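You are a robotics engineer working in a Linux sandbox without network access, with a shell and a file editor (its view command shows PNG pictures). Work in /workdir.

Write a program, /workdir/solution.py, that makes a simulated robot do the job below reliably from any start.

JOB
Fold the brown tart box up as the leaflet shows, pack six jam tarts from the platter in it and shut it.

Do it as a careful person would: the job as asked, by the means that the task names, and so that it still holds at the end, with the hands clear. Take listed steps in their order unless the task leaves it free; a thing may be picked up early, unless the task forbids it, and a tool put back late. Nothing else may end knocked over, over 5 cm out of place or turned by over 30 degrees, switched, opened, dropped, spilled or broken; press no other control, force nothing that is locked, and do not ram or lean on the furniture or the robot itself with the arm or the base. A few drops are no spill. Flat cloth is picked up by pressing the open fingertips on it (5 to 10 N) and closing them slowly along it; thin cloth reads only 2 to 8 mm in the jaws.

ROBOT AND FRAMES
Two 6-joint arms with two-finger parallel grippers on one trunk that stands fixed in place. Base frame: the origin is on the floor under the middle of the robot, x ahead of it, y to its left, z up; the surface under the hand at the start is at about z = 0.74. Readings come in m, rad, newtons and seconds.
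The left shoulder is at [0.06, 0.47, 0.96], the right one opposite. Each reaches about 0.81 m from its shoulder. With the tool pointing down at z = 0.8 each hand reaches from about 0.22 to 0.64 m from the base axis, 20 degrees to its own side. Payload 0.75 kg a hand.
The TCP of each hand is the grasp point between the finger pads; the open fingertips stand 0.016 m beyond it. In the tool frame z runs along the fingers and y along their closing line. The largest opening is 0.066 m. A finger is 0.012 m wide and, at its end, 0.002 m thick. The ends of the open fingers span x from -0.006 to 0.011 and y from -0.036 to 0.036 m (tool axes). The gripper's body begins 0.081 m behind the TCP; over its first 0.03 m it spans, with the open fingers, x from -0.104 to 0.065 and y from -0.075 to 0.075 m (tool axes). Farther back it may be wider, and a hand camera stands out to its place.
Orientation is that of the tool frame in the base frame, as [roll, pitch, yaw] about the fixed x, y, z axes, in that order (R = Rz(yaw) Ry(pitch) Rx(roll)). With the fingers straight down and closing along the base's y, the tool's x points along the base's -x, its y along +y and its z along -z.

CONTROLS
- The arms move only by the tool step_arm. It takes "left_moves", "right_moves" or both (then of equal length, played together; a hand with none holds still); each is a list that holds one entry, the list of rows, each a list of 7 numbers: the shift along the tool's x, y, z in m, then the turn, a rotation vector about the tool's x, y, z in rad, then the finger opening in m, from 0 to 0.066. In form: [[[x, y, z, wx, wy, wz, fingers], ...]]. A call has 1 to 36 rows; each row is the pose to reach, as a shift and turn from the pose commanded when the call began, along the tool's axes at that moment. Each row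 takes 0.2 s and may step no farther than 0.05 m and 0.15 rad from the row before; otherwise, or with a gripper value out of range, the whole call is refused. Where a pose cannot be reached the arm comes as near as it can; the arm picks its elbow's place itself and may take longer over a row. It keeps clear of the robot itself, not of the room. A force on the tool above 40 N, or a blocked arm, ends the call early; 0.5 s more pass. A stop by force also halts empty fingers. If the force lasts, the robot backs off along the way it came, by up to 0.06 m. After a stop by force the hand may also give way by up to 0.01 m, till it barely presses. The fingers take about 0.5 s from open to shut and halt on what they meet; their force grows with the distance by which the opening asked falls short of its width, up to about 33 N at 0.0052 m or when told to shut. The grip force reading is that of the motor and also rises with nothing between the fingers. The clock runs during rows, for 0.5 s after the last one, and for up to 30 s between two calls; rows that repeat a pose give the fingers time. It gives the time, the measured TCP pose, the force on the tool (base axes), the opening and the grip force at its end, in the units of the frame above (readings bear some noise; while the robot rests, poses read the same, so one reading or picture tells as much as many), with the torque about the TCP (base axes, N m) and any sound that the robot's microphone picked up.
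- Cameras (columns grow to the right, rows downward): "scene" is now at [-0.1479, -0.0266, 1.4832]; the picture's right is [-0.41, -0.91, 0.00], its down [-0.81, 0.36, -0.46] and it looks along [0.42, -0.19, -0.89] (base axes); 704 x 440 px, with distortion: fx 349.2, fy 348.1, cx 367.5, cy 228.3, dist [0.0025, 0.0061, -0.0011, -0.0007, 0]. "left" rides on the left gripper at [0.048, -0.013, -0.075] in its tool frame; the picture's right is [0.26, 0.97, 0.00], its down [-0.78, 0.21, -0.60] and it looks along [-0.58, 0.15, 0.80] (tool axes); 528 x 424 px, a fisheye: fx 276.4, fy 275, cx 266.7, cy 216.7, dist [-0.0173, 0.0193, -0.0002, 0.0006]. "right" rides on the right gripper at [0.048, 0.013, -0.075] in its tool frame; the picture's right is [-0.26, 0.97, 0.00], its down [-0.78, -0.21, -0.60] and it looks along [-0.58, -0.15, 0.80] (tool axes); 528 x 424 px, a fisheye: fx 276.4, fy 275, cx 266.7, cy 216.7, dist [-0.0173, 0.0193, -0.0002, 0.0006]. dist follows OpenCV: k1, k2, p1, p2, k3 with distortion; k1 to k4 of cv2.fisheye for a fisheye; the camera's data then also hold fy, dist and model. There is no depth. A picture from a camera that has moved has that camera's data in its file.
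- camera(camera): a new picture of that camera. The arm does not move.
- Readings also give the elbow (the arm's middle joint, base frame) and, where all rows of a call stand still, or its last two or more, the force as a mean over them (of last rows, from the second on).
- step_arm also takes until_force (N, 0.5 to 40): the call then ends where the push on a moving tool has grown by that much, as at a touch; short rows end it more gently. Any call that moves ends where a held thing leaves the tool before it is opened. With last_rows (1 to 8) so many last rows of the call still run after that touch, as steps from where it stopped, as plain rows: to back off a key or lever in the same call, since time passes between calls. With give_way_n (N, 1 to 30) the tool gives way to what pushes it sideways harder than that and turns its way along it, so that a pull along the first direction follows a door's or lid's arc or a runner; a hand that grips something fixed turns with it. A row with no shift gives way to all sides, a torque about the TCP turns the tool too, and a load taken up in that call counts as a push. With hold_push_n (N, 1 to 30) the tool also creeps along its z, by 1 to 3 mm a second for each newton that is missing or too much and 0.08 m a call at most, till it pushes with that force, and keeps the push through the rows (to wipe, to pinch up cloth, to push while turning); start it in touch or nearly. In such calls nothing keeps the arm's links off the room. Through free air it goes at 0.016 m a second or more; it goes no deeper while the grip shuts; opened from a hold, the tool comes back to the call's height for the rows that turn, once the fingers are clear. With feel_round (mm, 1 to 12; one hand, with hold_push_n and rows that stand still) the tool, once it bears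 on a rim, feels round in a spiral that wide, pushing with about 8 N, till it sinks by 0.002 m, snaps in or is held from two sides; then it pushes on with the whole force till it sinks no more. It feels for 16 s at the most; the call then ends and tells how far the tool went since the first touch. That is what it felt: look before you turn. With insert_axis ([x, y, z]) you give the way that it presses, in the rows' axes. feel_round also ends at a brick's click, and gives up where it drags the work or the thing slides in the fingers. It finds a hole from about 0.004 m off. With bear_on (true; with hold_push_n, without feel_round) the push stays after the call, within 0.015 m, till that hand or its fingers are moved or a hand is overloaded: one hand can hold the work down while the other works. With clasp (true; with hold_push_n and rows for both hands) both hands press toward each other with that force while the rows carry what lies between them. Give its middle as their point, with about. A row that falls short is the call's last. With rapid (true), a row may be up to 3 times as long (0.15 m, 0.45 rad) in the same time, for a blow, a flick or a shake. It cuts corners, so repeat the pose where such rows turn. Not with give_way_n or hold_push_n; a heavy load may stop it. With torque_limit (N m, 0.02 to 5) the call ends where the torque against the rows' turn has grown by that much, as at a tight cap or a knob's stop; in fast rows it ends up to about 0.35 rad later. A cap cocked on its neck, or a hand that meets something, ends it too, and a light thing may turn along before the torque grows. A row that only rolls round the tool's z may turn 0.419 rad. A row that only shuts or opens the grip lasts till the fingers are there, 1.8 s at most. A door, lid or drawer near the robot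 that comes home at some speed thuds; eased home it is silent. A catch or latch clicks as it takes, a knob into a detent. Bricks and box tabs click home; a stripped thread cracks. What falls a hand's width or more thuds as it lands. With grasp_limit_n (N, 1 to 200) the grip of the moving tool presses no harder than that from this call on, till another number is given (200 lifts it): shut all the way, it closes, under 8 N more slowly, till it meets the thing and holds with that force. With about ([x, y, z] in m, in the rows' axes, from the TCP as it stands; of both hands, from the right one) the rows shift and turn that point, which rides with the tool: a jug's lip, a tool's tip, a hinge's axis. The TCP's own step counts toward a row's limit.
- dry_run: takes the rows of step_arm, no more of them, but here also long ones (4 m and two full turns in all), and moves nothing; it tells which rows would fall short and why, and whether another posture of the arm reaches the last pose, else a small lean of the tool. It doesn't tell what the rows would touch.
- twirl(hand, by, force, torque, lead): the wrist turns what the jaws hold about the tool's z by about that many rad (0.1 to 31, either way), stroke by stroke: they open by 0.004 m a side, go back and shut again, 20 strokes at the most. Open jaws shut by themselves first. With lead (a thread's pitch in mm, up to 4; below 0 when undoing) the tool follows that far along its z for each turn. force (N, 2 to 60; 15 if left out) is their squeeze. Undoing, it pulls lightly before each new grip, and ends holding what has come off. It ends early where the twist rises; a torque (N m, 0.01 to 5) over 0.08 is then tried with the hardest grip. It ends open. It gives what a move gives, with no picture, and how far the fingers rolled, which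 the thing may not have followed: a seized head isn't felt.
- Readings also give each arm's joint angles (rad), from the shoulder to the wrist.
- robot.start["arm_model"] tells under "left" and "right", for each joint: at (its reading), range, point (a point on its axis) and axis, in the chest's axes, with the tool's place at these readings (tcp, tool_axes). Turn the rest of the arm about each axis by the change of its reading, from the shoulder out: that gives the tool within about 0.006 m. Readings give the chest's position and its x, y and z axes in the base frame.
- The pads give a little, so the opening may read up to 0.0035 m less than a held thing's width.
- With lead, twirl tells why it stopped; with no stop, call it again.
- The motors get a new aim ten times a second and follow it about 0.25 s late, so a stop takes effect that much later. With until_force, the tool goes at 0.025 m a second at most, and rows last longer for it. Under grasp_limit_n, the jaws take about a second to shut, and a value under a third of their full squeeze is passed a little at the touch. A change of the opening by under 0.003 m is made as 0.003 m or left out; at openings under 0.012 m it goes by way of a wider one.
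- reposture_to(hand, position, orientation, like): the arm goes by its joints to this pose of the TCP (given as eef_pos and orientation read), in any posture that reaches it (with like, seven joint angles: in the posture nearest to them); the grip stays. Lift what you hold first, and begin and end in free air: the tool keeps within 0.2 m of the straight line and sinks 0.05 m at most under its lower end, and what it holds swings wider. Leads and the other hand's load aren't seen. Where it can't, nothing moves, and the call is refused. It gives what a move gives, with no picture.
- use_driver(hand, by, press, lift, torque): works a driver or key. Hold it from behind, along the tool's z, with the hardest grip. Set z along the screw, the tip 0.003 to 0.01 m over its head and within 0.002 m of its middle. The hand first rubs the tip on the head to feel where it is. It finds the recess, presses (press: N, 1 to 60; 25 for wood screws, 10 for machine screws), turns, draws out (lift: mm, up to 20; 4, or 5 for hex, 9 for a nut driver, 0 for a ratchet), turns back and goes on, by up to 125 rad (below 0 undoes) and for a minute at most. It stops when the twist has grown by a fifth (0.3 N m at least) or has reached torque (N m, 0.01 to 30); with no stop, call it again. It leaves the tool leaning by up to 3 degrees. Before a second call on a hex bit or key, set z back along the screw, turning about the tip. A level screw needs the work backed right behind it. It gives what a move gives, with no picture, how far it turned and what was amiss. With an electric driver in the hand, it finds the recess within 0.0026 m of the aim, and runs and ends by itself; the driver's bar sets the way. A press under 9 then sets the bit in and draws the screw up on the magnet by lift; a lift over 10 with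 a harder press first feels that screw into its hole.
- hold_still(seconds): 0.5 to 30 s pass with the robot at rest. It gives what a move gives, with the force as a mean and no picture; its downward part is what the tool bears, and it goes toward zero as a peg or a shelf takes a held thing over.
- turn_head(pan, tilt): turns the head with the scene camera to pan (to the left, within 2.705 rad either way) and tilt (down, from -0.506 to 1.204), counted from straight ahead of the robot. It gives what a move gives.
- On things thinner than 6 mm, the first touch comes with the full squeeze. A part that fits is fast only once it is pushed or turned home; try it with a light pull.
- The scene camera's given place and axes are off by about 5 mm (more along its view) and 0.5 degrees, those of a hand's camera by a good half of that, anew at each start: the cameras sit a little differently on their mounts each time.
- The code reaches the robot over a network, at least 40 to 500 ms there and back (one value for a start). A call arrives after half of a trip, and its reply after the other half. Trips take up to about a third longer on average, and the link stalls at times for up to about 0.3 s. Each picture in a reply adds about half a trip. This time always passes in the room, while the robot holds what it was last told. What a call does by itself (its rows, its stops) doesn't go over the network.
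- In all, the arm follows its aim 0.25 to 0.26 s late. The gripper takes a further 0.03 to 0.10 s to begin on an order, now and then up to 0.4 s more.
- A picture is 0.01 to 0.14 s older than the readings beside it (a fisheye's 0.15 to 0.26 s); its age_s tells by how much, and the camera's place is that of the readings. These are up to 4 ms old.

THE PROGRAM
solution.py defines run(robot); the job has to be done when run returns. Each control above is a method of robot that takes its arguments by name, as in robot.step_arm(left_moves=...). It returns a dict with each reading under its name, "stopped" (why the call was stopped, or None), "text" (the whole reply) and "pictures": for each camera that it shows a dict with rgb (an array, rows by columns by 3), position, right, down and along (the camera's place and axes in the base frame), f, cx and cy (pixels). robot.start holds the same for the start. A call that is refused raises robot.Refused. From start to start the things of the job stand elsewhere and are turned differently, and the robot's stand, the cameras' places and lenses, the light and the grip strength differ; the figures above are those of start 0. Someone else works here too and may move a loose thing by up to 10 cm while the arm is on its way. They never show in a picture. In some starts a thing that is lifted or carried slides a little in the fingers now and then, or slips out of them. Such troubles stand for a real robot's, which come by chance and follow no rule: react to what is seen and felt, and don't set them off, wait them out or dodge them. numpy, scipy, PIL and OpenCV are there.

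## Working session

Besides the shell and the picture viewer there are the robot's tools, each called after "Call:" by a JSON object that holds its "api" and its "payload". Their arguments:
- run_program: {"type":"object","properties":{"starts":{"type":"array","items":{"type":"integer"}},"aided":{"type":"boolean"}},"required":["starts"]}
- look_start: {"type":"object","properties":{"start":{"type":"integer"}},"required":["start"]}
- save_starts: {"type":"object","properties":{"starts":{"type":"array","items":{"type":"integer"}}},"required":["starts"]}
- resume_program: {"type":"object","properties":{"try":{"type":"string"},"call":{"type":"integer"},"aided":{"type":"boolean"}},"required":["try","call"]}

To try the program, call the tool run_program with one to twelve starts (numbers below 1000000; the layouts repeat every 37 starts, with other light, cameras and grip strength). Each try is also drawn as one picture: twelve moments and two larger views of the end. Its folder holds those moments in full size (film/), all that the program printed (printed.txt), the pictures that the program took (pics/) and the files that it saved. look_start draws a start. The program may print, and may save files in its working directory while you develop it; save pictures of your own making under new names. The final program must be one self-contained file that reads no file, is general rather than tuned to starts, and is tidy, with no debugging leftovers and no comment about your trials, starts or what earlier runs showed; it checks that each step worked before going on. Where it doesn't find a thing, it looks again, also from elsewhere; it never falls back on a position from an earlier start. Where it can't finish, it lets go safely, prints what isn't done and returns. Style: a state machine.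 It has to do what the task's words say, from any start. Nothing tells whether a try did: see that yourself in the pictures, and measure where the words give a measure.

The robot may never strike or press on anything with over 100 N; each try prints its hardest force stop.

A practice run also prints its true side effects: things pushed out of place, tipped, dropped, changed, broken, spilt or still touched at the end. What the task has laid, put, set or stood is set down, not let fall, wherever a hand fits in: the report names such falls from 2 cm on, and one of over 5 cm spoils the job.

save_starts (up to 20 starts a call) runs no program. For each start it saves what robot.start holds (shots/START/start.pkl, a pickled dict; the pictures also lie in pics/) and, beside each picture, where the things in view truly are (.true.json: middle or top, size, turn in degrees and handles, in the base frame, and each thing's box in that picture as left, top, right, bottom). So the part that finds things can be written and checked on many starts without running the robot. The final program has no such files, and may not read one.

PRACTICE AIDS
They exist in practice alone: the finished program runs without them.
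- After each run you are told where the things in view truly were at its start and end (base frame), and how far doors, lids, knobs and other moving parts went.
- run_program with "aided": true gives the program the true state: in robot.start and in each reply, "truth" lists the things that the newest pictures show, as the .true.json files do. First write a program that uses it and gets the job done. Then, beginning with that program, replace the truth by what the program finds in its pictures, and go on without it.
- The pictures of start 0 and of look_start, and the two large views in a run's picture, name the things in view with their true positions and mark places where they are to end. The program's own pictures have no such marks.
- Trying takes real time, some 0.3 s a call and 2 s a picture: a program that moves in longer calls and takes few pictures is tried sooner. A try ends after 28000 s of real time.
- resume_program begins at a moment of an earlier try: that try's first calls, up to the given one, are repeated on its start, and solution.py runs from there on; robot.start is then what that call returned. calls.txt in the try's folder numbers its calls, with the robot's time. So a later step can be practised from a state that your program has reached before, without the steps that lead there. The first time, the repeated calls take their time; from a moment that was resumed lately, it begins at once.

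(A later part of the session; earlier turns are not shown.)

Call:
{"api": "resume_program", "payload": {"try": "057_start3", "call": 241, "aided": true}}

```text
start 3: the program ran to its end; ended at 404 s after 24 calls; force stops 0; side effects: none; picture: runs/059_start3/film.png
truly, at the start (base frame, m): brown tart box middle [0.439, -0.214, 0.742], turned 173.0 degrees; jam tart middle [0.573, 0.11, 0.761], turned 18.0 degrees; brown tart box inside top [0.438, -0.215, 0.743], turned 173.0 degrees; jam tart middle [0.577, 0.196, 0.761], turned 42.0 degrees; jam tart middle [0.566, 0.018, 0.761], turned 32.0 degrees; jam tart middle [0.491, 0.204, 0.761], turned 78.0 degrees; jam tart middle [0.486, 0.11, 0.761], turned 1.0 degrees; jam tart middle [0.483, 0.027, 0.761], turned 43.0 degrees; brown tart box front wall middle [0.454, -0.091, 0.742], turned to -0.1 degrees (shut 90.0, open 0.0); brown tart box right front ear middle [0.338, -0.074, 0.742], turned to 0.0 degrees (shut 90.0, open 0.0); brown tart box wall top middle [0.458, -0.067, 0.742], turned to -0.0 degrees (shut 90.0, open 0.0); brown tart box right side middle [0.321, -0.198, 0.742], turned to 0.0 degrees (shut 90.0, open 0.0); brown tart box inner wall middle [0.461, -0.042, 0.742], turned to -0.0 degrees (shut 90.0, open 0.0); brown tart box left front ear middle [0.572, -0.104, 0.742], turned to 0.0 degrees (shut 90.0, open 0.0); brown tart box left side middle [0.556, -0.229, 0.742], turned to 0.0 degrees (shut 90.0, open 0.0); platter middle [0.529, 0.111, 0.745], turned -3.0 degrees
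truly, at the end (base frame, m): brown tart box middle [0.408, -0.161, 0.742], turned 176.0 degrees; jam tart middle [0.574, 0.112, 0.761], turned 18.0 degrees; brown tart box inside top [0.408, -0.162, 0.743], turned 176.0 degrees; jam tart middle [0.579, 0.198, 0.761], turned 41.0 degrees; jam tart middle [0.566, 0.021, 0.761], turned 31.0 degrees; jam tart middle [0.492, 0.207, 0.761], turned 77.0 degrees; jam tart middle [0.487, 0.114, 0.761], turned 1.0 degrees; jam tart middle [0.483, 0.03, 0.761], turned 43.0 degrees; brown tart box inner wall middle [0.416, -0.047, 0.803], turned to 25.1 degrees (shut 90.0, open 0.0); brown tart box right front ear middle [0.338, -0.052, 0.77], turned to 78.8 degrees (shut 90.0, open 0.0); brown tart box wall top middle [0.417, -0.037, 0.781], turned to 36.6 degrees (shut 90.0, open 0.0); brown tart box front wall middle [0.416, -0.048, 0.76], turned to 57.7 degrees (shut 90.0, open 0.0); brown tart box right back ear middle [0.318, -0.264, 0.768], turned to 61.8 degrees (shut 90.0, open 0.0); brown tart box right side middle [0.305, -0.153, 0.762], turned to 73.2 degrees (shut 90.0, open 0.0); brown tart box back wall middle [0.399, -0.284, 0.741], turned to -0.0 degrees (shut 90.0, open 0.0); brown tart box left back ear middle [0.479, -0.273, 0.767], turned to 68.1 degrees (shut 90.0, open 0.0)
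truly, parts that move: brown tart box front wall turns from 90 (shut) to 0 (open) degrees: -0.1 at the start, -0.1 to 103 on the way, 57.7 at the end; brown tart box right front ear turns from 90 (shut) to 0 (open) degrees: 0 at the start, 0 to 140.8 on the way, 78.8 at the end; brown tart box wall top turns from 90 (shut) to 0 (open) degrees: -0 at the start, -0 to 68.9 on the way, 36.6 at the end; brown tart box right side turns from 90 (shut) to 0 (open) degrees: 0 at the start, 0 to 87.8 on the way, 73.2 at the end; brown tart box inner wall turns from 90 (shut) to 0 (open) degrees: -0 at the start, -0 to 52.5 on the way, 25.1 at the end; brown tart box left front ear turns from 90 (shut) to 0 (open) degrees: 0 at the start, 0 to 99.3 on the way, 80 at the end; brown tart box left side turns from 90 (shut) to 0 (open) degrees: 0 at the start, 0 to 86 on the way, 77.7 at the end; brown tart box right back ear turns from 90 (shut) to 0 (open) degrees: 61.8 at the start, 61.8 to 61.8 on the way, 61.8 at the end
top': 35.7, 'inner': 0.7, 'far side': 75.3, 'far front ear': 79.0, 'far back ear': 66.3, 'near side': 72.9, 'near front ear': 77.8, 'near back ear': 62.2} | near back ear=61.8 inner=1.4 near side=73.2 far back ear=68.1 top=36.5 near front ear=78.8 far side=76.9 front=57.6 far front ear=79.5 box=[0.407, -0.16] -4.0 tilt 0
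247 383s start in [-52.7 136.4  78. ] w 0.0 sq 25.6 F [ 1. -1.  1.] inner=1.4 top=36.5 near front ear=78.8 near back ear=61.8 front=57.6 near side=73.2 far back ear=68.1 far side=76.9 far front ear=79.5 box=[0.408, -0.16] -4.0 tilt 0
249 386s 145 in [-52.9  74.9  71.3] w 31.5 sq 0.0 F [-1.  6.  3.] inner=4.7 near front ear=102.4 top=50.2 front=88.3 near back ear=61.8 near side=71.9 far back ear=68.1 far side=75.6 box=[0.408, -0.16] -4.0 tilt 0
251 388s 170 in [-53.   62.4  57.9] w 42.0 sq 0.1 F [-3.  7.  8.] near front ear=118.1 inner=11.8 top=61.5 front=93.5 near back ear=61.8 near side=78.4 far back ear=68.1 far side=80.6 box=[0.408, -0.16] -4.0 tilt 0
253 390s 195 in [-52.5  61.7  51. ] w 44.2 sq 0.1 F [-8. 12. 19.] near front ear=120.5 top=57.5 inner=29.8 front=93.0 near back ear=61.8 near side=82.4 far back ear=68.1 box=[0.408, -0.16] -4.0 tilt 0
255 392s 225 in [-52.4  62.3  48.3] w 39.5 sq 8.8 F [-6.  2. 28.] near front ear=120.5 inner=32.1 top=59.6 front=92.1 near back ear=61.8 near side=84.4 far back ear=68.1 far side=84.3 box=[0.408, -0.16] -4.0 tilt 0
257 394s 250 in [-52.1  69.   47.4] w 32.8 sq 24.5 F [-7.  2. 18.] near front ear=120.1 top=54.7 inner=41.3 front=91.8 near back ear=61.8 near side=85.7 far back ear=68.1 far side=84.9 box=[0.408, -0.16] -4.0 tilt 0
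259 396s squeeze in [-52.2  73.1  47.1] w 28.8 sq 33.3 F [-5.  5. 16.] near front ear=119.7 top=52.2 inner=46.8 front=91.6 near back ear=61.8 near side=86.8 far back ear=68.1 far side=85.5 box=[0.408, -0.16] -4.0 tilt 0
261 398s lean in [-51.7  73.5  46.8] w 27.5 sq 32.2 F [-11.  14.  23.] near front ear=119.3 top=49.1 inner=52.5 front=91.5 near back ear=61.8 near side=87.8 far back ear=68.1 far side=86.0 box=[0.408, -0.161] -4.0 tilt 0
263 401s free in [-51.1  82.6 114.8] w 30.2 sq 0.1 F [ 0. -1. -2.] inner=25.1 near back ear=61.8 near side=73.2 near front ear=78.8 top=36.6 far back ear=68.1 front=57.7 far side=77.7 box=[0.408, -0.161] -4.0 tilt 0
265 404s scene in [-50.4  82.7 115.8] w 30.2 sq 0.0 F [ 2. -1. -2.] inner=25.1 near front ear=78.8 top=36.6 front=57.7 near back ear=61.8 near side=73.2 far back ear=68.1 box=[0.408, -0.161] -4.0 tilt 0
== saved  at call 265
```

```bash
cd /workdir; ls dev; wc -l dev/*.py; cat solution.py
```

```text
__pycache__
ba.py
ba2.py
base.py
cam.py
dbg.py
ex.py
fit0.py
kin.py
lib.py
mont.py
ops.py
p1_geometry.py
p2_box.py
p3_vision.py
p4_motion.py
p5_room.py
p6_work.py
p7_scene.py
   32 dev/ba.py
   83 dev/ba2.py
   29 dev/base.py
   25 dev/cam.py
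   40 dev/dbg.py
   31 dev/ex.py
   55 dev/fit0.py
   26 dev/kin.py
   13 dev/lib.py
   12 dev/mont.py
  154 dev/ops.py
  125 dev/p1_geometry.py
  115 dev/p2_box.py
  317 dev/p3_vision.py
  206 dev/p4_motion.py
   97 dev/p5_room.py
  146 dev/p6_work.py
   34 dev/p7_scene.py
 1540 total
import sys;sys.path.insert(0,'/workdir/dev')
from ops import *
def run(robot):
    sc=restore(robot,'057_start3',241)
    for k,v in (('front',57),('top',36),('inner',1),('near front ear',79),('far front ear',79),('near side',73),('far side',70)): guess(sc,k,v,3)
    roll2(sc)
```

```bash
cd /workdir/dev; cat p1_geometry.py p2_box.py
```

```text
import copy
import itertools

import cv2
import numpy as np
from scipy.ndimage import map_coordinates
from scipy.spatial import cKDTree
from scipy.spatial.transform import Rotation

# ---------------------------------------------------------------- geometry

MM = 0.001
DEG = np.pi / 180
EX, EY, EZ = np.eye(3)
TABLE_Z = 0.74


def unit(v):
    v = np.asarray(v, float)
    return v / (np.linalg.norm(v, axis=-1, keepdims=True) + 1e-12)


def cross(a, b):
    a, b = np.asarray(a), np.asarray(b)
    return a[..., [1, 2, 0]] * b[..., [2, 0, 1]] - a[..., [2, 0, 1]] * b[..., [1, 2, 0]]


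def rot(vector):
    return cv2.Rodrigues(np.asarray(vector, float))[0]


def rotvec(matrix):
    return Rotation.from_matrix(matrix).as_rotvec()


def rot_y(a):
    c, s = np.cos(a), np.sin(a)
    return np.array([[c, 0, s], [0, 1.0, 0], [-s, 0, c]])


def rot_z(a):
    c, s = np.cos(a), np.sin(a)
    return np.array([[c, -s, 0], [s, c, 0], [0, 0, 1.0]])


def wrap(angle, period=2 * np.pi):
    return (angle + period / 2) % period - period / 2


def tool_axes(along, closing):
    """Tool orientation with the fingers along one vector, closing along another."""
    z = unit(along)
    y = unit(closing - z * (z @ closing))
    return np.column_stack([cross(y, z), y, z])


DOWN = tool_axes(-EZ, EY)

# ---------------------------------------------------------------- arm kinematics

HANDS = ("left", "right")
SIDE = {"left": 1.0, "right": -1.0}
OTHER = {"left": "right", "right": "left"}
JOINT_MIN = np.array([-3.05, -1.81, 0.30, -3.05, -1.83, -3.05])
JOINT_MAX = np.array([3.05, 1.22, 3.10, 3.05, 2.19, 3.05])
UPPER_ARM = np.array([0.0595, 0.0, 0.3])
FOREARM = 0.3
WRIST_TO_TCP = 0.1998


def shoulder(hand):
    return np.array([0.06, 0.47 * SIDE[hand], 0.96])


def chain(hand, q):
    """TCP position and axes, then a point on each joint's axis and that axis."""
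    k, top = -SIDE[hand], shoulder(hand)
    r0 = rot_z(k * q[0])
    r2 = r0 @ rot_y(q[1] + q[2])
    elbow = top + r0 @ rot_y(q[1]) @ UPPER_ARM
    wrist = elbow + r2[:, 2] * FOREARM
    r3 = r2 @ rot_z(k * q[3])
    r5 = r3 @ rot_y(q[4]) @ rot_z(k * q[5])
    points = np.array([top, top, elbow, wrist, wrist, wrist])
    axes = np.array([k * EZ, r0[:, 1], r0[:, 1], k * r2[:, 2], r3[:, 1], k * r5[:, 2]])
    return wrist + r5[:, 2] * WRIST_TO_TCP, r5, points, axes


def forward(hand, q):
    return chain(hand, q)[:2]


def inverse(hand, position, axes, like=None):
    """Joint angles for a pose, with the wrist posture nearest to `like`."""
    k = -SIDE[hand]
    w = position - axes[:, 2] * WRIST_TO_TCP - shoulder(hand)
    a, crank = np.linalg.norm(UPPER_ARM), np.arctan2(UPPER_ARM[0], UPPER_ARM[2])
    bend = np.arccos(np.clip((w @ w - a * a - FOREARM ** 2) / (2 * a * FOREARM), -1, 1))
    yaw = np.arctan2(w[1], w[0])
    q1 = (np.arctan2(np.hypot(w[0], w[1]), w[2]) - crank
          - np.arctan2(FOREARM * np.sin(bend), a + FOREARM * np.cos(bend)))
    q2 = bend + crank
    m = (rot_z(yaw) @ rot_y(q1 + q2)).T @ axes
    options = [np.array([k * yaw, q1, q2, k * np.arctan2(s * m[1, 2], s * m[0, 2]),
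                         s * np.arccos(np.clip(m[2, 2], -1, 1)),
                         k * np.arctan2(s * m[2, 1], -s * m[2, 0])]) for s in (1, -1)]
    if like is None:
        return min(options, key=lambda q: abs(q[3]))
    return min((like + wrap(q - like) for q in options), key=lambda q: abs(q - like).sum())


def joint_margin(q):
    return min((q - JOINT_MIN).min(), (JOINT_MAX - q).min())


def gravity_torque(hand, q):
    """Rough torque of the links' weight about each joint."""
    _, axes, points, joint_axes = chain(hand, q)
    masses = ((0.8, (points[1] + points[2]) / 2, 2), (0.9, 0.4 * points[2] + 0.6 * points[3], 3),
              (0.9, points[3] + 0.09 * axes[:, 2], 6))
    torque = np.zeros(6)
    for mass, centre, joints in masses:
        torque[:joints] += (cross(centre - points, -9.8 * mass * EZ) * joint_axes).sum(1)[:joints]
    return torque

# ---------------------------------------------------------------- the box
# Box frame: origin in the middle of the floor panel, halfway through the card;
# y points to the front wall, z up.  "Far" is the +x side, "near" the -x side.

HALF_CARD = 1.5 * MM
SIDE_X, EAR_Y, FRONT_Y, TOP_Y, INNER_Y = 96.5, 98.2, 101.7, 144.7, 151.5
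BACK_Y, LID_Y, FLAP_Y, WING_X = -101.6, -145.0, -338.5, 91.8


class Panel:
    """A stiff piece of the blank.  The outline is in mm, as it lies flat."""

    def __init__(self, parent, pivot, axis, outline, creases):
        self.parent = parent
        self.pivot = np.array([*pivot, 0.0]) * MM
        self.axis = np.array([*axis, 0.0])
        self.outline = np.array(outline, float) * MM
        self.creases = creases          # sides of the outline that are not cut edges


def make_panels():
    def both(half):
        return half + [(-x, y) for x, y in reversed(half)]

    panels = {
        "floor": Panel(None, (0, 0), (1, 0), both([(SIDE_X, FRONT_Y), (SIDE_X, BACK_Y)]), (0, 1, 2, 3)),
        "front": Panel("floor", (0, FRONT_Y), (1, 0), both([(98.5, TOP_Y), (98.5, FRONT_Y)]), (1, 3)),
        "top": Panel("front", (0, TOP_Y), (1, 0), both([(94, INNER_Y), (94, TOP_Y)]), (1, 3)),
        "inner": Panel("top", (0, INNER_Y), (1, 0), both(
            [(37, 192.8), (39, 195.8), (67, 195.8), (69, 192.8), (91.3, 192.8), (94, INNER_Y)]), (5,)),
        "back": Panel("floor", (0, BACK_Y), (-1, 0), both([(SIDE_X, BACK_Y), (SIDE_X, LID_Y)]), (1, 3)),
        "lid": Panel("back", (0, LID_Y), (-1, 0), both([(WING_X, LID_Y), (WING_X, FLAP_Y)]), (0, 1, 2, 3)),
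        "flap": Panel("lid", (0, FLAP_Y), (-1, 0), both([(87.6, FLAP_Y), (75.6, -373.8)]), (3,)),
    }
    for name, s in (("far", 1), ("near", -1)):
        def half(parent, pivot, axis, outline, creases):
            return Panel(parent, (s * pivot[0], pivot[1]), axis, [(s * x, y) for x, y in outline], creases)

        side = name + " side"
        panels[side] = half("floor", (SIDE_X, 0), (0, -s), [
            (SIDE_X, EAR_Y), (140, EAR_Y), (140, -EAR_Y), (SIDE_X, -EAR_Y)], (0, 2, 3))
        panels[name + " front ear"] = half(side, (119, EAR_Y), (1, 0), [
            (100, EAR_Y), (100, 154.3), (128, 154.3), (138.1, 134.3), (138.1, EAR_Y)], (4,))
        panels[name + " back ear"] = half(side, (119, -EAR_Y), (-1, 0), [
            (100, -EAR_Y), (100, -149.6), (128, -149.6), (138.1, -129.4), (138.1, -EAR_Y)], (4,))
        panels[name + " wing"] = half("lid", (WING_X, -240), (0, -s), [
            (WING_X, -151), (102.4, -154.5), (111.9, -162.9), (127.3, -189), (127.3, -318.7),
            (WING_X, -333)], (5,))
    return panels


PANELS = make_panels()
NAMES = list(PANELS)
FOLDS = NAMES[1:]
SLOTS = [np.array([(s * 35, 92.8), (s * 71.5, 92.8), (s * 71.5, 97.2), (s * 35, 97.2)]) * MM for s in (1, -1)]


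def panel_poses(origin, axes, angles):
    """For each panel the (R, t) that takes its flat coordinates to the base frame."""
    poses = {"floor": (axes, origin)}
    for name in FOLDS:
        panel = PANELS[name]
        r, t = poses[panel.parent]
        turn = rot(panel.axis * angles.get(name, 0.0))
        poses[name] = (r @ turn, t + r @ (panel.pivot - turn @ panel.pivot))
    return poses


def inside(outline, points, margin=0.0):
    """Which 2-D points lie within the convex hull of an outline, by at least a margin."""
    hull = cv2.convexHull(outline.astype(np.float32))[:, 0].astype(float)
    along = unit(np.roll(hull, -1, 0) - hull)
    inward = along[:, ::-1] * [-1, 1]
    return (points @ inward.T - (hull * inward).sum(1) > margin).all(1)


def sample_cut_edges():
    """Points along all cut edges: panel, edge number, flat position and outward normal."""
    rings = [(name, p.outline, p.creases, 1) for name, p in PANELS.items()]
    rings += [("floor", slot, (), -1) for slot in SLOTS]
    rows, edge = [], 0
    for name, outline, creases, sense in rings:
        following = np.roll(outline, -1, 0)
        sense *= np.sign((outline[:, 0] * following[:, 1] - outline[:, 1] * following[:, 0]).sum())
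        for i, (a, b) in enumerate(zip(outline, following)):
            length = np.linalg.norm(b - a)
            if i in creases or length < 4.2 * MM:
                continue
            normal = sense * unit(b - a)[::-1] * [1, -1]
            count = max(1, int(length / (4 * MM)))
            rows += [(NAMES.index(name), edge, *(a + (b - a) * (k + 0.5) / count), 0, *normal, 0)
                     for k in range(count)]
            edge += 1
    rows = np.array(rows)
    return rows[:, 0].astype(int), rows[:, 1].astype(int), rows[:, 2:5], rows[:, 5:8]


EDGE_PANEL, EDGE_NUMBER, EDGE_POINT, EDGE_NORMAL = sample_cut_edges()


def first_hit(poses, eye, directions):
    """For rays from the eye: the distance to the nearest panel's face, and that panel."""
    best, which = np.full(len(directions), np.inf), np.full(len(directions), -1)
    for i, name in enumerate(NAMES):
        r, t = poses[name]
        start, d = (eye - t) @ r, directions @ r
        with np.errstate(divide="ignore", invalid="ignore"):
            reach = (np.sign(start[2]) * HALF_CARD - start[2]) / d[:, 2]
            spot = start[:2] + d[:, :2] * reach[:, None]
            hit = (reach > 0) & (reach < best) & inside(PANELS[name].outline, spot)
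            if name == "floor":
                hit &= ~inside(SLOTS[0], spot) & ~inside(SLOTS[1], spot)
        best[hit], which[hit] = reach[hit], i
    return best, which
```

```bash
cd /workdir/dev; cat p4_motion.py p5_room.py
```

```text
# ---------------------------------------------------------------- moving the arms

OPEN = 0.066
TIP = 0.016                                 # the fingertips beyond the TCP
SAG = np.array([0, 0.145, 0.13, 0.65, 0.5, 0]) * DEG            # per N m of weight
GIVE = np.array([0.6, 0.145, 0.13, 0.65, 0.5, 2.5]) * DEG       # per N m of load
PLAY = np.array([0.3, 0.22, 0.28, 0.13, 0.12, 0.28]) * DEG      # half the dead band of friction
PLAY_BY_LOAD = np.array([0, 0.065, 0.05, 0, 0, 0]) * DEG
MOST_ROWS = 36


class Trouble(Exception):
    """A step didn't work."""


def follow(hand, q, poses):
    """The joints for poses in a row, from a posture on; None where one is out of reach."""
    result = []
    for position, axes in poses:
        q = inverse(hand, position, axes, q)
        if joint_margin(q) < 0:
            return None
        result.append(q)
    return result


def line(start, end, step=0.03, turn=0.1):
    """Poses along a straight line between two poses, without the first."""
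    (p0, r0), (p1, r1) = start, end
    spin = rotvec(r0.T @ r1)
    count = max(1, int(np.ceil(max(np.linalg.norm(p1 - p0) / step, np.linalg.norm(spin) / turn) - 1e-6)))
    return [(p0 + (p1 - p0) * k / count, r0 @ rot(spin * k / count)) for k in range(1, count + 1)]


def swing(hand, start, end):
    """Joints along a straight line between two postures, without the first."""
    poses = [forward(hand, start + (end - start) * t) for t in np.linspace(0, 1, 13)]
    pace = max(max(np.linalg.norm(b[0] - a[0]) / 0.042, np.linalg.norm(rotvec(a[1].T @ b[1])) / 0.13)
               for a, b in zip(poses, poses[1:]))
    count = max(1, int(np.ceil(max(12 * pace, abs(end - start).max() / 0.2))))
    return [start + (end - start) * k / count for k in range(1, count + 1)]


class Arm:
    """What is known of one arm: readings, the pose it aims at, and the command that gets it there."""

    def __init__(self, hand, estimate, reply):
        self.hand, self.estimate = hand, estimate
        self.read(reply)
        self.grip = OPEN
        self.slack = np.zeros(6)        # where the joints stand in their dead bands
        self.bias = np.zeros(6)         # what the model of sag and friction misses here
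        self.aim = self.joints.copy()
        self.command = self.joints - SAG * gravity_torque(hand, self.joints)

    def read(self, reply):
        hand = self.hand
        self.tool_reading = (np.array(reply[hand + "_eef_pos"]),
                             Rotation.from_euler("xyz", reply[hand + "_orientation"]).as_matrix())
        rough = np.delete(reply[hand + "_joint angles"], 2)
        fine = inverse(hand, *self.tool_reading, rough)
        self.joints = fine if abs(fine - rough).max() < 0.005 else rough
        self.force = np.array(reply.get(hand + "_mean force", reply[hand + "_ft_force"]))
        self.torque = np.array(reply[hand + "_torque"])
        self.width = reply[hand + "_grip_width"]
        self.squeeze = reply[hand + "_gripper_force"]

    @property
    def true_joints(self):
        return self.estimate.true_joints(self.hand, self.joints)

    @property
    def pose(self):
        """Where the TCP truly is."""
        return forward(self.hand, self.true_joints)

    @property
    def aimed_joints(self):
        return self.estimate.true_joints(self.hand, self.aim)

    @property
    def aimed_pose(self):
        return forward(self.hand, self.aimed_joints)

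    def restart(self):
        """After a stop the robot takes the place it has got to as its command."""
        self.aim, self.slack = self.joints.copy(), np.zeros(6)
        self.command = self.joints - SAG * gravity_torque(self.hand, self.joints) + self.bias

    def commands(self, path):
        """Commands, with sag and friction made up for, for a list of (true joints, opening, push)."""
        result, last = [], self.command
        for q, grip, push in path:
            aim = self.estimate.reading_for(self.hand, q)
            load = gravity_torque(self.hand, aim)
            band = PLAY + PLAY_BY_LOAD * abs(load)
            if np.isscalar(push) and push:
                self.slack *= 0.7
            else:
                self.slack = np.clip(self.slack + 8 * (aim - self.aim), -band, band)
            self.bias *= np.exp(-abs(aim - self.aim).max() / 0.8)
            self.aim, self.grip = aim, self.grip if grip is None else float(np.clip(grip, 0, OPEN))
            tcp, tool, points, joint_axes = chain(self.hand, q)
            effort = cross(joint_axes, tcp + TIP * tool[:, 2] - points) @ (-push * EZ if np.isscalar(push) else push)
            command = aim - SAG * load + GIVE * effort + self.slack + self.bias
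            (p0, r0), (p1, r1) = forward(self.hand, last), forward(self.hand, command)
            count = int(max(np.linalg.norm(p1 - p0) / 0.046, np.linalg.norm(rotvec(r0.T @ r1)) / 0.14)) + 1
            result += [(last + (command - last) * k / count, self.grip) for k in range(1, count + 1)]
            last = command
        return result

    def correct(self):
        """Learns from how far the joints are off their aims; only for an arm that touches nothing."""
        error = self.aim - self.joints
        band = PLAY + PLAY_BY_LOAD * abs(gravity_torque(self.hand, self.aim))
        off = abs(error) > np.array([0.05, 0.05, 0.07, 0.15, 0.12, 0.25]) * DEG
        onward = self.slack * np.sign(error) > 0.8 * band
        self.bias = np.clip(self.bias + off * error * np.where(onward, 1.0, 0.5), -1.5 * DEG, 1.5 * DEG)
        self.slack = np.where(off, np.sign(error) * band, self.slack)

    def rows(self, commands):
        position, axes = forward(self.hand, self.command)
        result = []
        for q, grip in commands:
            p, r = forward(self.hand, q)
            result.append([*map(float, axes.T @ (p - position)), *map(float, rotvec(axes.T @ r)), grip])
        self.command = commands[-1][0]
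        return [result]


class Rig:
    """The robot: both arms, the cameras and the estimate that they feed."""

    def __init__(self, robot):
        self.robot = robot
        self.estimate = Estimate()
        self.arms = {hand: Arm(hand, self.estimate, robot.start) for hand in HANDS}
        self.heard = ""

    def take(self, reply):
        for arm in self.arms.values():
            arm.read(reply)
        self.reply = reply
        self.heard += reply["text"]
        return reply

    def play(self, paths, rest=0, **options):
        """Plays paths of one or both hands together.  Returns why the robot stopped, if it did."""
        paths = {hand: self.arms[hand].commands(path + path[-1:] * rest) for hand, path in paths.items()}
        length = max(len(path) for path in paths.values())
        paths = {hand: path + path[-1:] * (length - len(path)) for hand, path in paths.items()}
        first = 0
        while first < length:
            count = self.rows_that_fit(paths, first, length)
            moves = {hand + "_moves": self.arms[hand].rows(path[first:first + count])
                     for hand, path in paths.items()}
            reply = self.take(self.robot.step_arm(**moves, **options))
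            if reply["stopped"] or "out of reach" in reply["text"]:
                for hand in paths:
                    self.arms[hand].restart()
                return reply["stopped"] or "out of reach"
            first += count
        return None

    @staticmethod
    def rows_that_fit(paths, first, length):
        count = min(MOST_ROWS, length - first)
        for hand, path in paths.items():
            start = forward(hand, path[first][0])[1]
            for k in range(count):
                if np.linalg.norm(rotvec(start.T @ forward(hand, path[first + k][0])[1])) > 2.5:
                    count = k
                    break
        return count

    def settle(self, hand, within=0.8 * MM, tries=4):
        """Brings a free hand to its aim."""
        arm = self.arms[hand]
        for _ in range(tries):
            if np.linalg.norm(arm.pose[0] - arm.aimed_pose[0]) < within:
                return
            arm.correct()
            if self.play({hand: [(arm.aimed_joints, None, 0)]}, rest=1):
                return

    def reposture(self, hand, q):
        """Goes to a posture by the joints, which also makes the command known exactly."""
        arm = self.arms[hand]
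        arm.bias[:] = 0
        command = arm.commands([(q, None, 0)])[-1][0]
        position, axes = forward(hand, command)
        self.take(self.robot.reposture_to(
            hand=hand, position=position.tolist(), like=np.insert(command, 2, 0).tolist(),
            orientation=Rotation.from_matrix(axes).as_euler("xyz").tolist()))
        arm.command = command

    def picture(self, camera):
        data = self.robot.camera(camera=camera)["pictures"][camera]
        if camera == "scene":
            picture = Picture(camera, data)
        else:
            arm = self.arms[camera]
            picture = Picture(camera, data, arm.joints, arm.tool_reading)
        self.estimate.place_camera(picture)
        return picture

# ---------------------------------------------------------------- keeping clear

def lattice(low, high, spacing=25):
    """Points (m) over the faces of a block that is given in mm."""
    ticks = [np.linspace(a, b, int(abs(b - a) / spacing) + 2) for a, b in zip(low, high)]
    points = np.array(list(itertools.product(*ticks)))
    return points[((points == low) | (points == high)).any(1)] * MM


HAND_BODY = np.vstack([lattice((-21, -76, -99), (28, 76, -76)), lattice((-40, -28, -135), (10, 28, -99), 40),
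                       lattice((-115, -22, -135), (-62, 22, -95)), lattice((42, -23, -92), (63, 23, -71), 50),
                       lattice((-25, -30, -215), (25, 30, -160), 60)])
FINGER = np.array([(x0 + (x1 - x0) * t, y0 + (y1 - y0) * t, 16.2 - 68.2 * t) for t in np.linspace(0, 1, 5)
                   for x0, x1 in ((-1, -29), (9.3, 26)) for y0, y1 in ((0, 4), (3, 26))]) * MM
TIP_CENTRE = np.array([4.15, 0, 16.2]) * MM
LINK_RADIUS = 0.035


def hand_points(position, axes, width):
    finger = FINGER + [0, width / 2, 0]
    return position + np.vstack([finger, finger * [1, -1, 1], HAND_BODY]) @ axes.T


def arm_points(hand, q, width):
    """Points over the hand and along the links, and how thick the arm is at each."""
    position, axes, joints, _ = chain(hand, q)
    links = np.vstack([np.linspace(joints[1], joints[2], 5)[2:], np.linspace(joints[2], joints[3], 8)])
    points = np.vstack([hand_points(position, axes, width), links])
    return points, LINK_RADIUS * (np.arange(len(points)) >= len(points) - len(links))


class Block:
    """An obstacle."""

    def __init__(self, centre, axes, half):
        self.centre, self.axes, self.half = np.asarray(centre, float), axes, np.asarray(half, float)

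    def distance(self, points):
        beyond = abs((points - self.centre) @ self.axes) - self.half
        return np.linalg.norm(np.maximum(beyond, 0), axis=-1) + np.minimum(beyond.max(-1), 0)


TABLE = Block((0, 0, TABLE_Z - 0.5), np.eye(3), (2, 2, 0.5))
SHOULDER_PLATE = Block((-0.115, 0, 0.832), np.eye(3), (0.3, 0.65, 0.013))


def box_blocks(poses):
    blocks = []
    for name, (r, t) in poses.items():
        low, high = PANELS[name].outline.min(0), PANELS[name].outline.max(0)
        blocks.append(Block(t + r @ [*(low + high) / 2, 0], r, [*(high - low) / 2, HALF_CARD]))
    return blocks


def clearance(hand, postures, width, blocks, other=None):
    """For each posture, how near the arm comes to the blocks and to the points of the other arm."""
    arms = [arm_points(hand, q, width) for q in postures]
    points, thick = np.array([a[0] for a in arms]), arms[0][1]
    gaps = np.min([block.distance(points) for block in blocks], axis=0)
    if other is not None:
        apart, nearest = cKDTree(other[0]).query(points)
        gaps = np.minimum(gaps, apart - other[1][nearest] - 0.012)
    return (gaps - thick).min(1)


def wrist_postures(q):
    """A posture and the one with the wrist flipped that has the same pose."""
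    return [q, np.r_[q[:3], wrap(q[3] + np.pi), -q[4], wrap(q[5] + np.pi)]]


def find_route(hand, start, goal, width, blocks, other):
    """A free way between two postures: direct, or drawn back or raised at the ends, or by way of a rest pose."""
    def lead_outs(q):
        position, axes = forward(hand, q)
        ways = [[]]
        for shift in (-0.05 * axes[:, 2], 0.07 * EZ, 0.07 * EZ - 0.05 * axes[:, 2], 0.16 * EZ,
                      0.14 * EZ - 0.08 * unit((position - shoulder(hand)) * [1, 1, 0])):
            way = follow(hand, q, line((position, axes), (position + shift, axes), 0.04))
            if way is not None and abs(np.diff([q] + way, axis=0)).max() < 0.5:
                ways.append(way)
        return ways

    ends = clearance(hand, [start, goal], width, blocks, other)
    high = [inverse(hand, np.array([x, SIDE[hand] * y, 1.06]), DOWN) for x, y in ((0.33, 0.4), (0.3, 0.2))]
    routes = []
    for out, back, via in itertools.product(lead_outs(start), lead_outs(goal), [None] + high):
        a, b = ([start] + out)[-1], ([goal] + back)[-1]
        stops = [a, b] if via is None else [a, np.r_[via[:3], (a[3] + b[3]) / 2, via[4], (a[5] + b[5]) / 2], b]
        length = len(out) + len(back) + 9 * abs(np.diff(stops, axis=0)).max(1).sum()
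        routes.append((length, out, stops, ([goal] + back)[-2::-1] if back else []))
    for _, out, stops, back in sorted(routes, key=lambda route: route[0]):
        route = out + [q for a, b in zip(stops, stops[1:]) for q in swing(hand, a, b)] + back
        steps = np.arange(len(route))
        needed = np.minimum(0.03, np.minimum(ends[0] + 0.004 * steps, ends[1] + 0.004 * steps[::-1]) - 0.002)
        if (clearance(hand, route, width, blocks, other) > needed).all():
            return route
    raise Trouble(f"the {hand} hand finds no free way")
```

```bash
cd /workdir/dev; cat p6_work.py p7_scene.py
```

```text
# ---------------------------------------------------------------- working on the box
# A hold is a place of the hand in the box's frame: in mm, with z counted from the table.

PIN = 32            # the push that pins the card to the table; friction in the joints takes about 12 N of it
FIRM = 200          # the hardest grip


class Hold:
    def __init__(self, point, along, closing, width, finger=0, grip=None, push=0):
        """`point` is the end of the pad ahead (1) or behind (-1) along `closing`, or the middle (0)."""
        self.axes = tool_axes(along, closing)
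        self.middle = (np.asarray(point, float) - finger * width / 2 * self.axes[:, 1]) * MM
        self.width = width * MM
        self.grip = self.width if grip is None else grip * MM
        self.push = push

    def pose(self, frame, turned):
        axes = frame[1] @ self.axes * [turned, turned, 1]
        return frame[0] + frame[1] @ self.middle - axes @ TIP_CENTRE, axes

    def moved(self, shift):
        hold = copy.copy(self)
        hold.middle = self.middle + np.asarray(shift) * MM
        return hold

    def swung(self, pivot, turn):
        """The hold turned by a rotation vector about a point."""
        hold, pivot = copy.copy(self), np.asarray(pivot) * MM
        hold.axes, hold.middle = rot(turn) @ self.axes, pivot + rot(turn) @ (self.middle - pivot)
        return hold

    def pushing(self, push):
        hold = copy.copy(self)
        hold.push = push
        return hold

    def drawn_back(self, distance):
        return self.moved(-distance * self.axes[:, 2])


class Seam:
    """The upright plane across a crease that lies on the table: u runs outward from the crease."""

    def __init__(self, x, y, out):
        self.origin, self.out = np.array([x, y, 0.0]), np.asarray(out, float)

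    def point(self, u, z):
        return self.origin + u * self.out + z * EZ

    def toward(self, angle):
        return np.cos(angle * DEG) * self.out + np.sin(angle * DEG) * EZ

    def hold(self, u, z, lean, width, finger=-1, **options):
        """The inner fingertip at (u, z), with the hand leaning inward."""
        return Hold(self.point(u, z), self.toward(lean - 90), self.toward(lean), width, finger, **options)

    def on_flap(self, angle, radius, width, **options):
        """The fingers along the faces of the flap, with their ends at a radius from the crease."""
        return Hold(self.point(0, 1.5) + radius * self.toward(angle), -self.toward(angle),
                    self.toward(angle - 90), width, **options)


def steps(start, end, size):
    """Even steps from one value to another, without the first."""
    return np.linspace(start, end, int(np.ceil(abs(end - start) / size - 1e-9)) + 1)[1:] if end != start else [end]


def table_frame(xy, yaw):
    return np.array([*xy[:2], TABLE_Z]), rot_z(yaw)


def best_posture(hand, holds, frame, blocks, other=None, near=None):
    """The way round and posture in which a hand gets through the holds best: (score, turned, joints)."""
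    best = None
    for turned in (1, -1):
        poses = [hold.pose(frame, turned) for hold in holds]
        if max(np.linalg.norm(p - WRIST_TO_TCP * r[:, 2] - shoulder(hand)) for p, r in poses) > 0.59:
            continue
        poses = poses[:1] + [pose for a, b in zip(poses, poses[1:]) for pose in line(a, b, 0.06, 0.18)]
        for q in wrist_postures(inverse(hand, *poses[0])):
            path = follow(hand, q, poses)
            if path is None or (np.array(path)[:, 4] * np.sign(q[4])).min() < 0.22:
                continue
            slack = min(map(joint_margin, path))
            gap = clearance(hand, path, max(hold.width for hold in holds), blocks, other).min()
            if slack > 0.09 and gap > 0.012:
                score = min(slack, 0.3) + 10 * min(gap, 0.035) - 0.1 * abs(np.array(path)[:, 3]).max()
                score -= 0 if near is None else 0.04 * abs(q - near).max()
                if best is None or score > best[0]:
                    best = (score, turned, q)
    return best


class Work:
    """One hand at one job on the box."""

    def __init__(self, scene, hand, holds):
        self.scene, self.rig, self.hand = scene, scene.rig, hand
        self.arm = self.rig.arms[hand]
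        self.frame = scene.frame
        best = best_posture(hand, holds, self.frame, scene.obstacles, scene.other_arm(hand), self.arm.aimed_joints)
        if best is None:
            raise Trouble(f"the {hand} hand can't work where the box stands")
        _, self.turned, self.posture = best

    @property
    def width(self):
        return self.arm.width / MM

    def fingertip(self, finger=0):
        """Where the end of a pad truly is, in the box's frame."""
        position, axes = self.arm.pose
        tip = position + axes @ (TIP_CENTRE + finger * self.turned * self.arm.width / 2 * EY)
        return (tip - self.frame[0]) @ self.frame[1] / MM

    def approach(self, hold, look=True):
        """Travels to a hold in free air, and looks at the box from there."""
        goal = inverse(self.hand, *hold.pose(self.frame, self.turned), self.posture)
        self.scene.travel(self.hand, goal, hold.grip)
        if look:
            self.scene.check_box(self.hand)
            self.frame = self.scene.frame

    def path(self, holds, step=0.025):
        poses, extras, last = [], [], self.arm.aimed_pose
        for hold in holds:
            poses += line(last, hold.pose(self.frame, self.turned), step, 0.12)
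            push = hold.push if np.isscalar(hold.push) else self.frame[1] @ hold.push
            extras += [(hold.grip, push)] * (len(poses) - len(extras))
            last = poses[-1]
        joints = follow(self.hand, self.arm.aimed_joints, poses)
        if joints is None:
            raise Trouble(f"the {self.hand} hand can't reach its work")
        return [(q, *extra) for q, extra in zip(joints, extras)]

    def do(self, holds, squeeze=FIRM, rest=0, step=0.025):
        """Goes through the holds.  Returns False if it stopped because a held thing left the fingers."""
        stopped = self.rig.play({self.hand: self.path(holds, step)}, rest, grasp_limit_n=squeeze)
        if stopped and "left the tool" not in stopped:
            raise Trouble(f"the {self.hand} hand was stopped ({stopped})")
        return not stopped

    def arrive(self, hold):
        """Goes to a hold that touches nothing, exactly."""
        self.do([hold], rest=1)
        self.rig.settle(self.hand)
# ---------------------------------------------------------------- what stands on the table

class Scene:
    """The box, the things around it, and the ways between them."""

    def __init__(self, rig):
        self.rig, self.estimate = rig, rig.estimate
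        self.things = {}

    @property
    def frame(self):
        return table_frame(self.estimate.origin, self.estimate.yaw)

    @property
    def obstacles(self):
        return [SHOULDER_PLATE, *self.things.values()]

    def other_arm(self, hand):
        arm = self.rig.arms[OTHER[hand]]
        return arm_points(arm.hand, arm.true_joints, arm.width)

    def travel(self, hand, goal, grip=None):
        arm = self.rig.arms[hand]
        blocks = self.obstacles + [TABLE] + box_blocks(self.estimate.poses())
        route = find_route(hand, arm.aimed_joints, goal, max(arm.width, grip or 0), blocks, self.other_arm(hand))
        stopped = self.rig.play({hand: [(q, grip, 0) for q in route]}, rest=2, grasp_limit_n=FIRM)
        if stopped:
            raise Trouble(f"the {hand} hand was stopped on its way ({stopped})")

    def check_box(self, hand):
        self.estimate.loosen_box(0.004, 0.012)
        picture = self.rig.picture(hand)
        self.estimate.fit(picture)
        return picture
```

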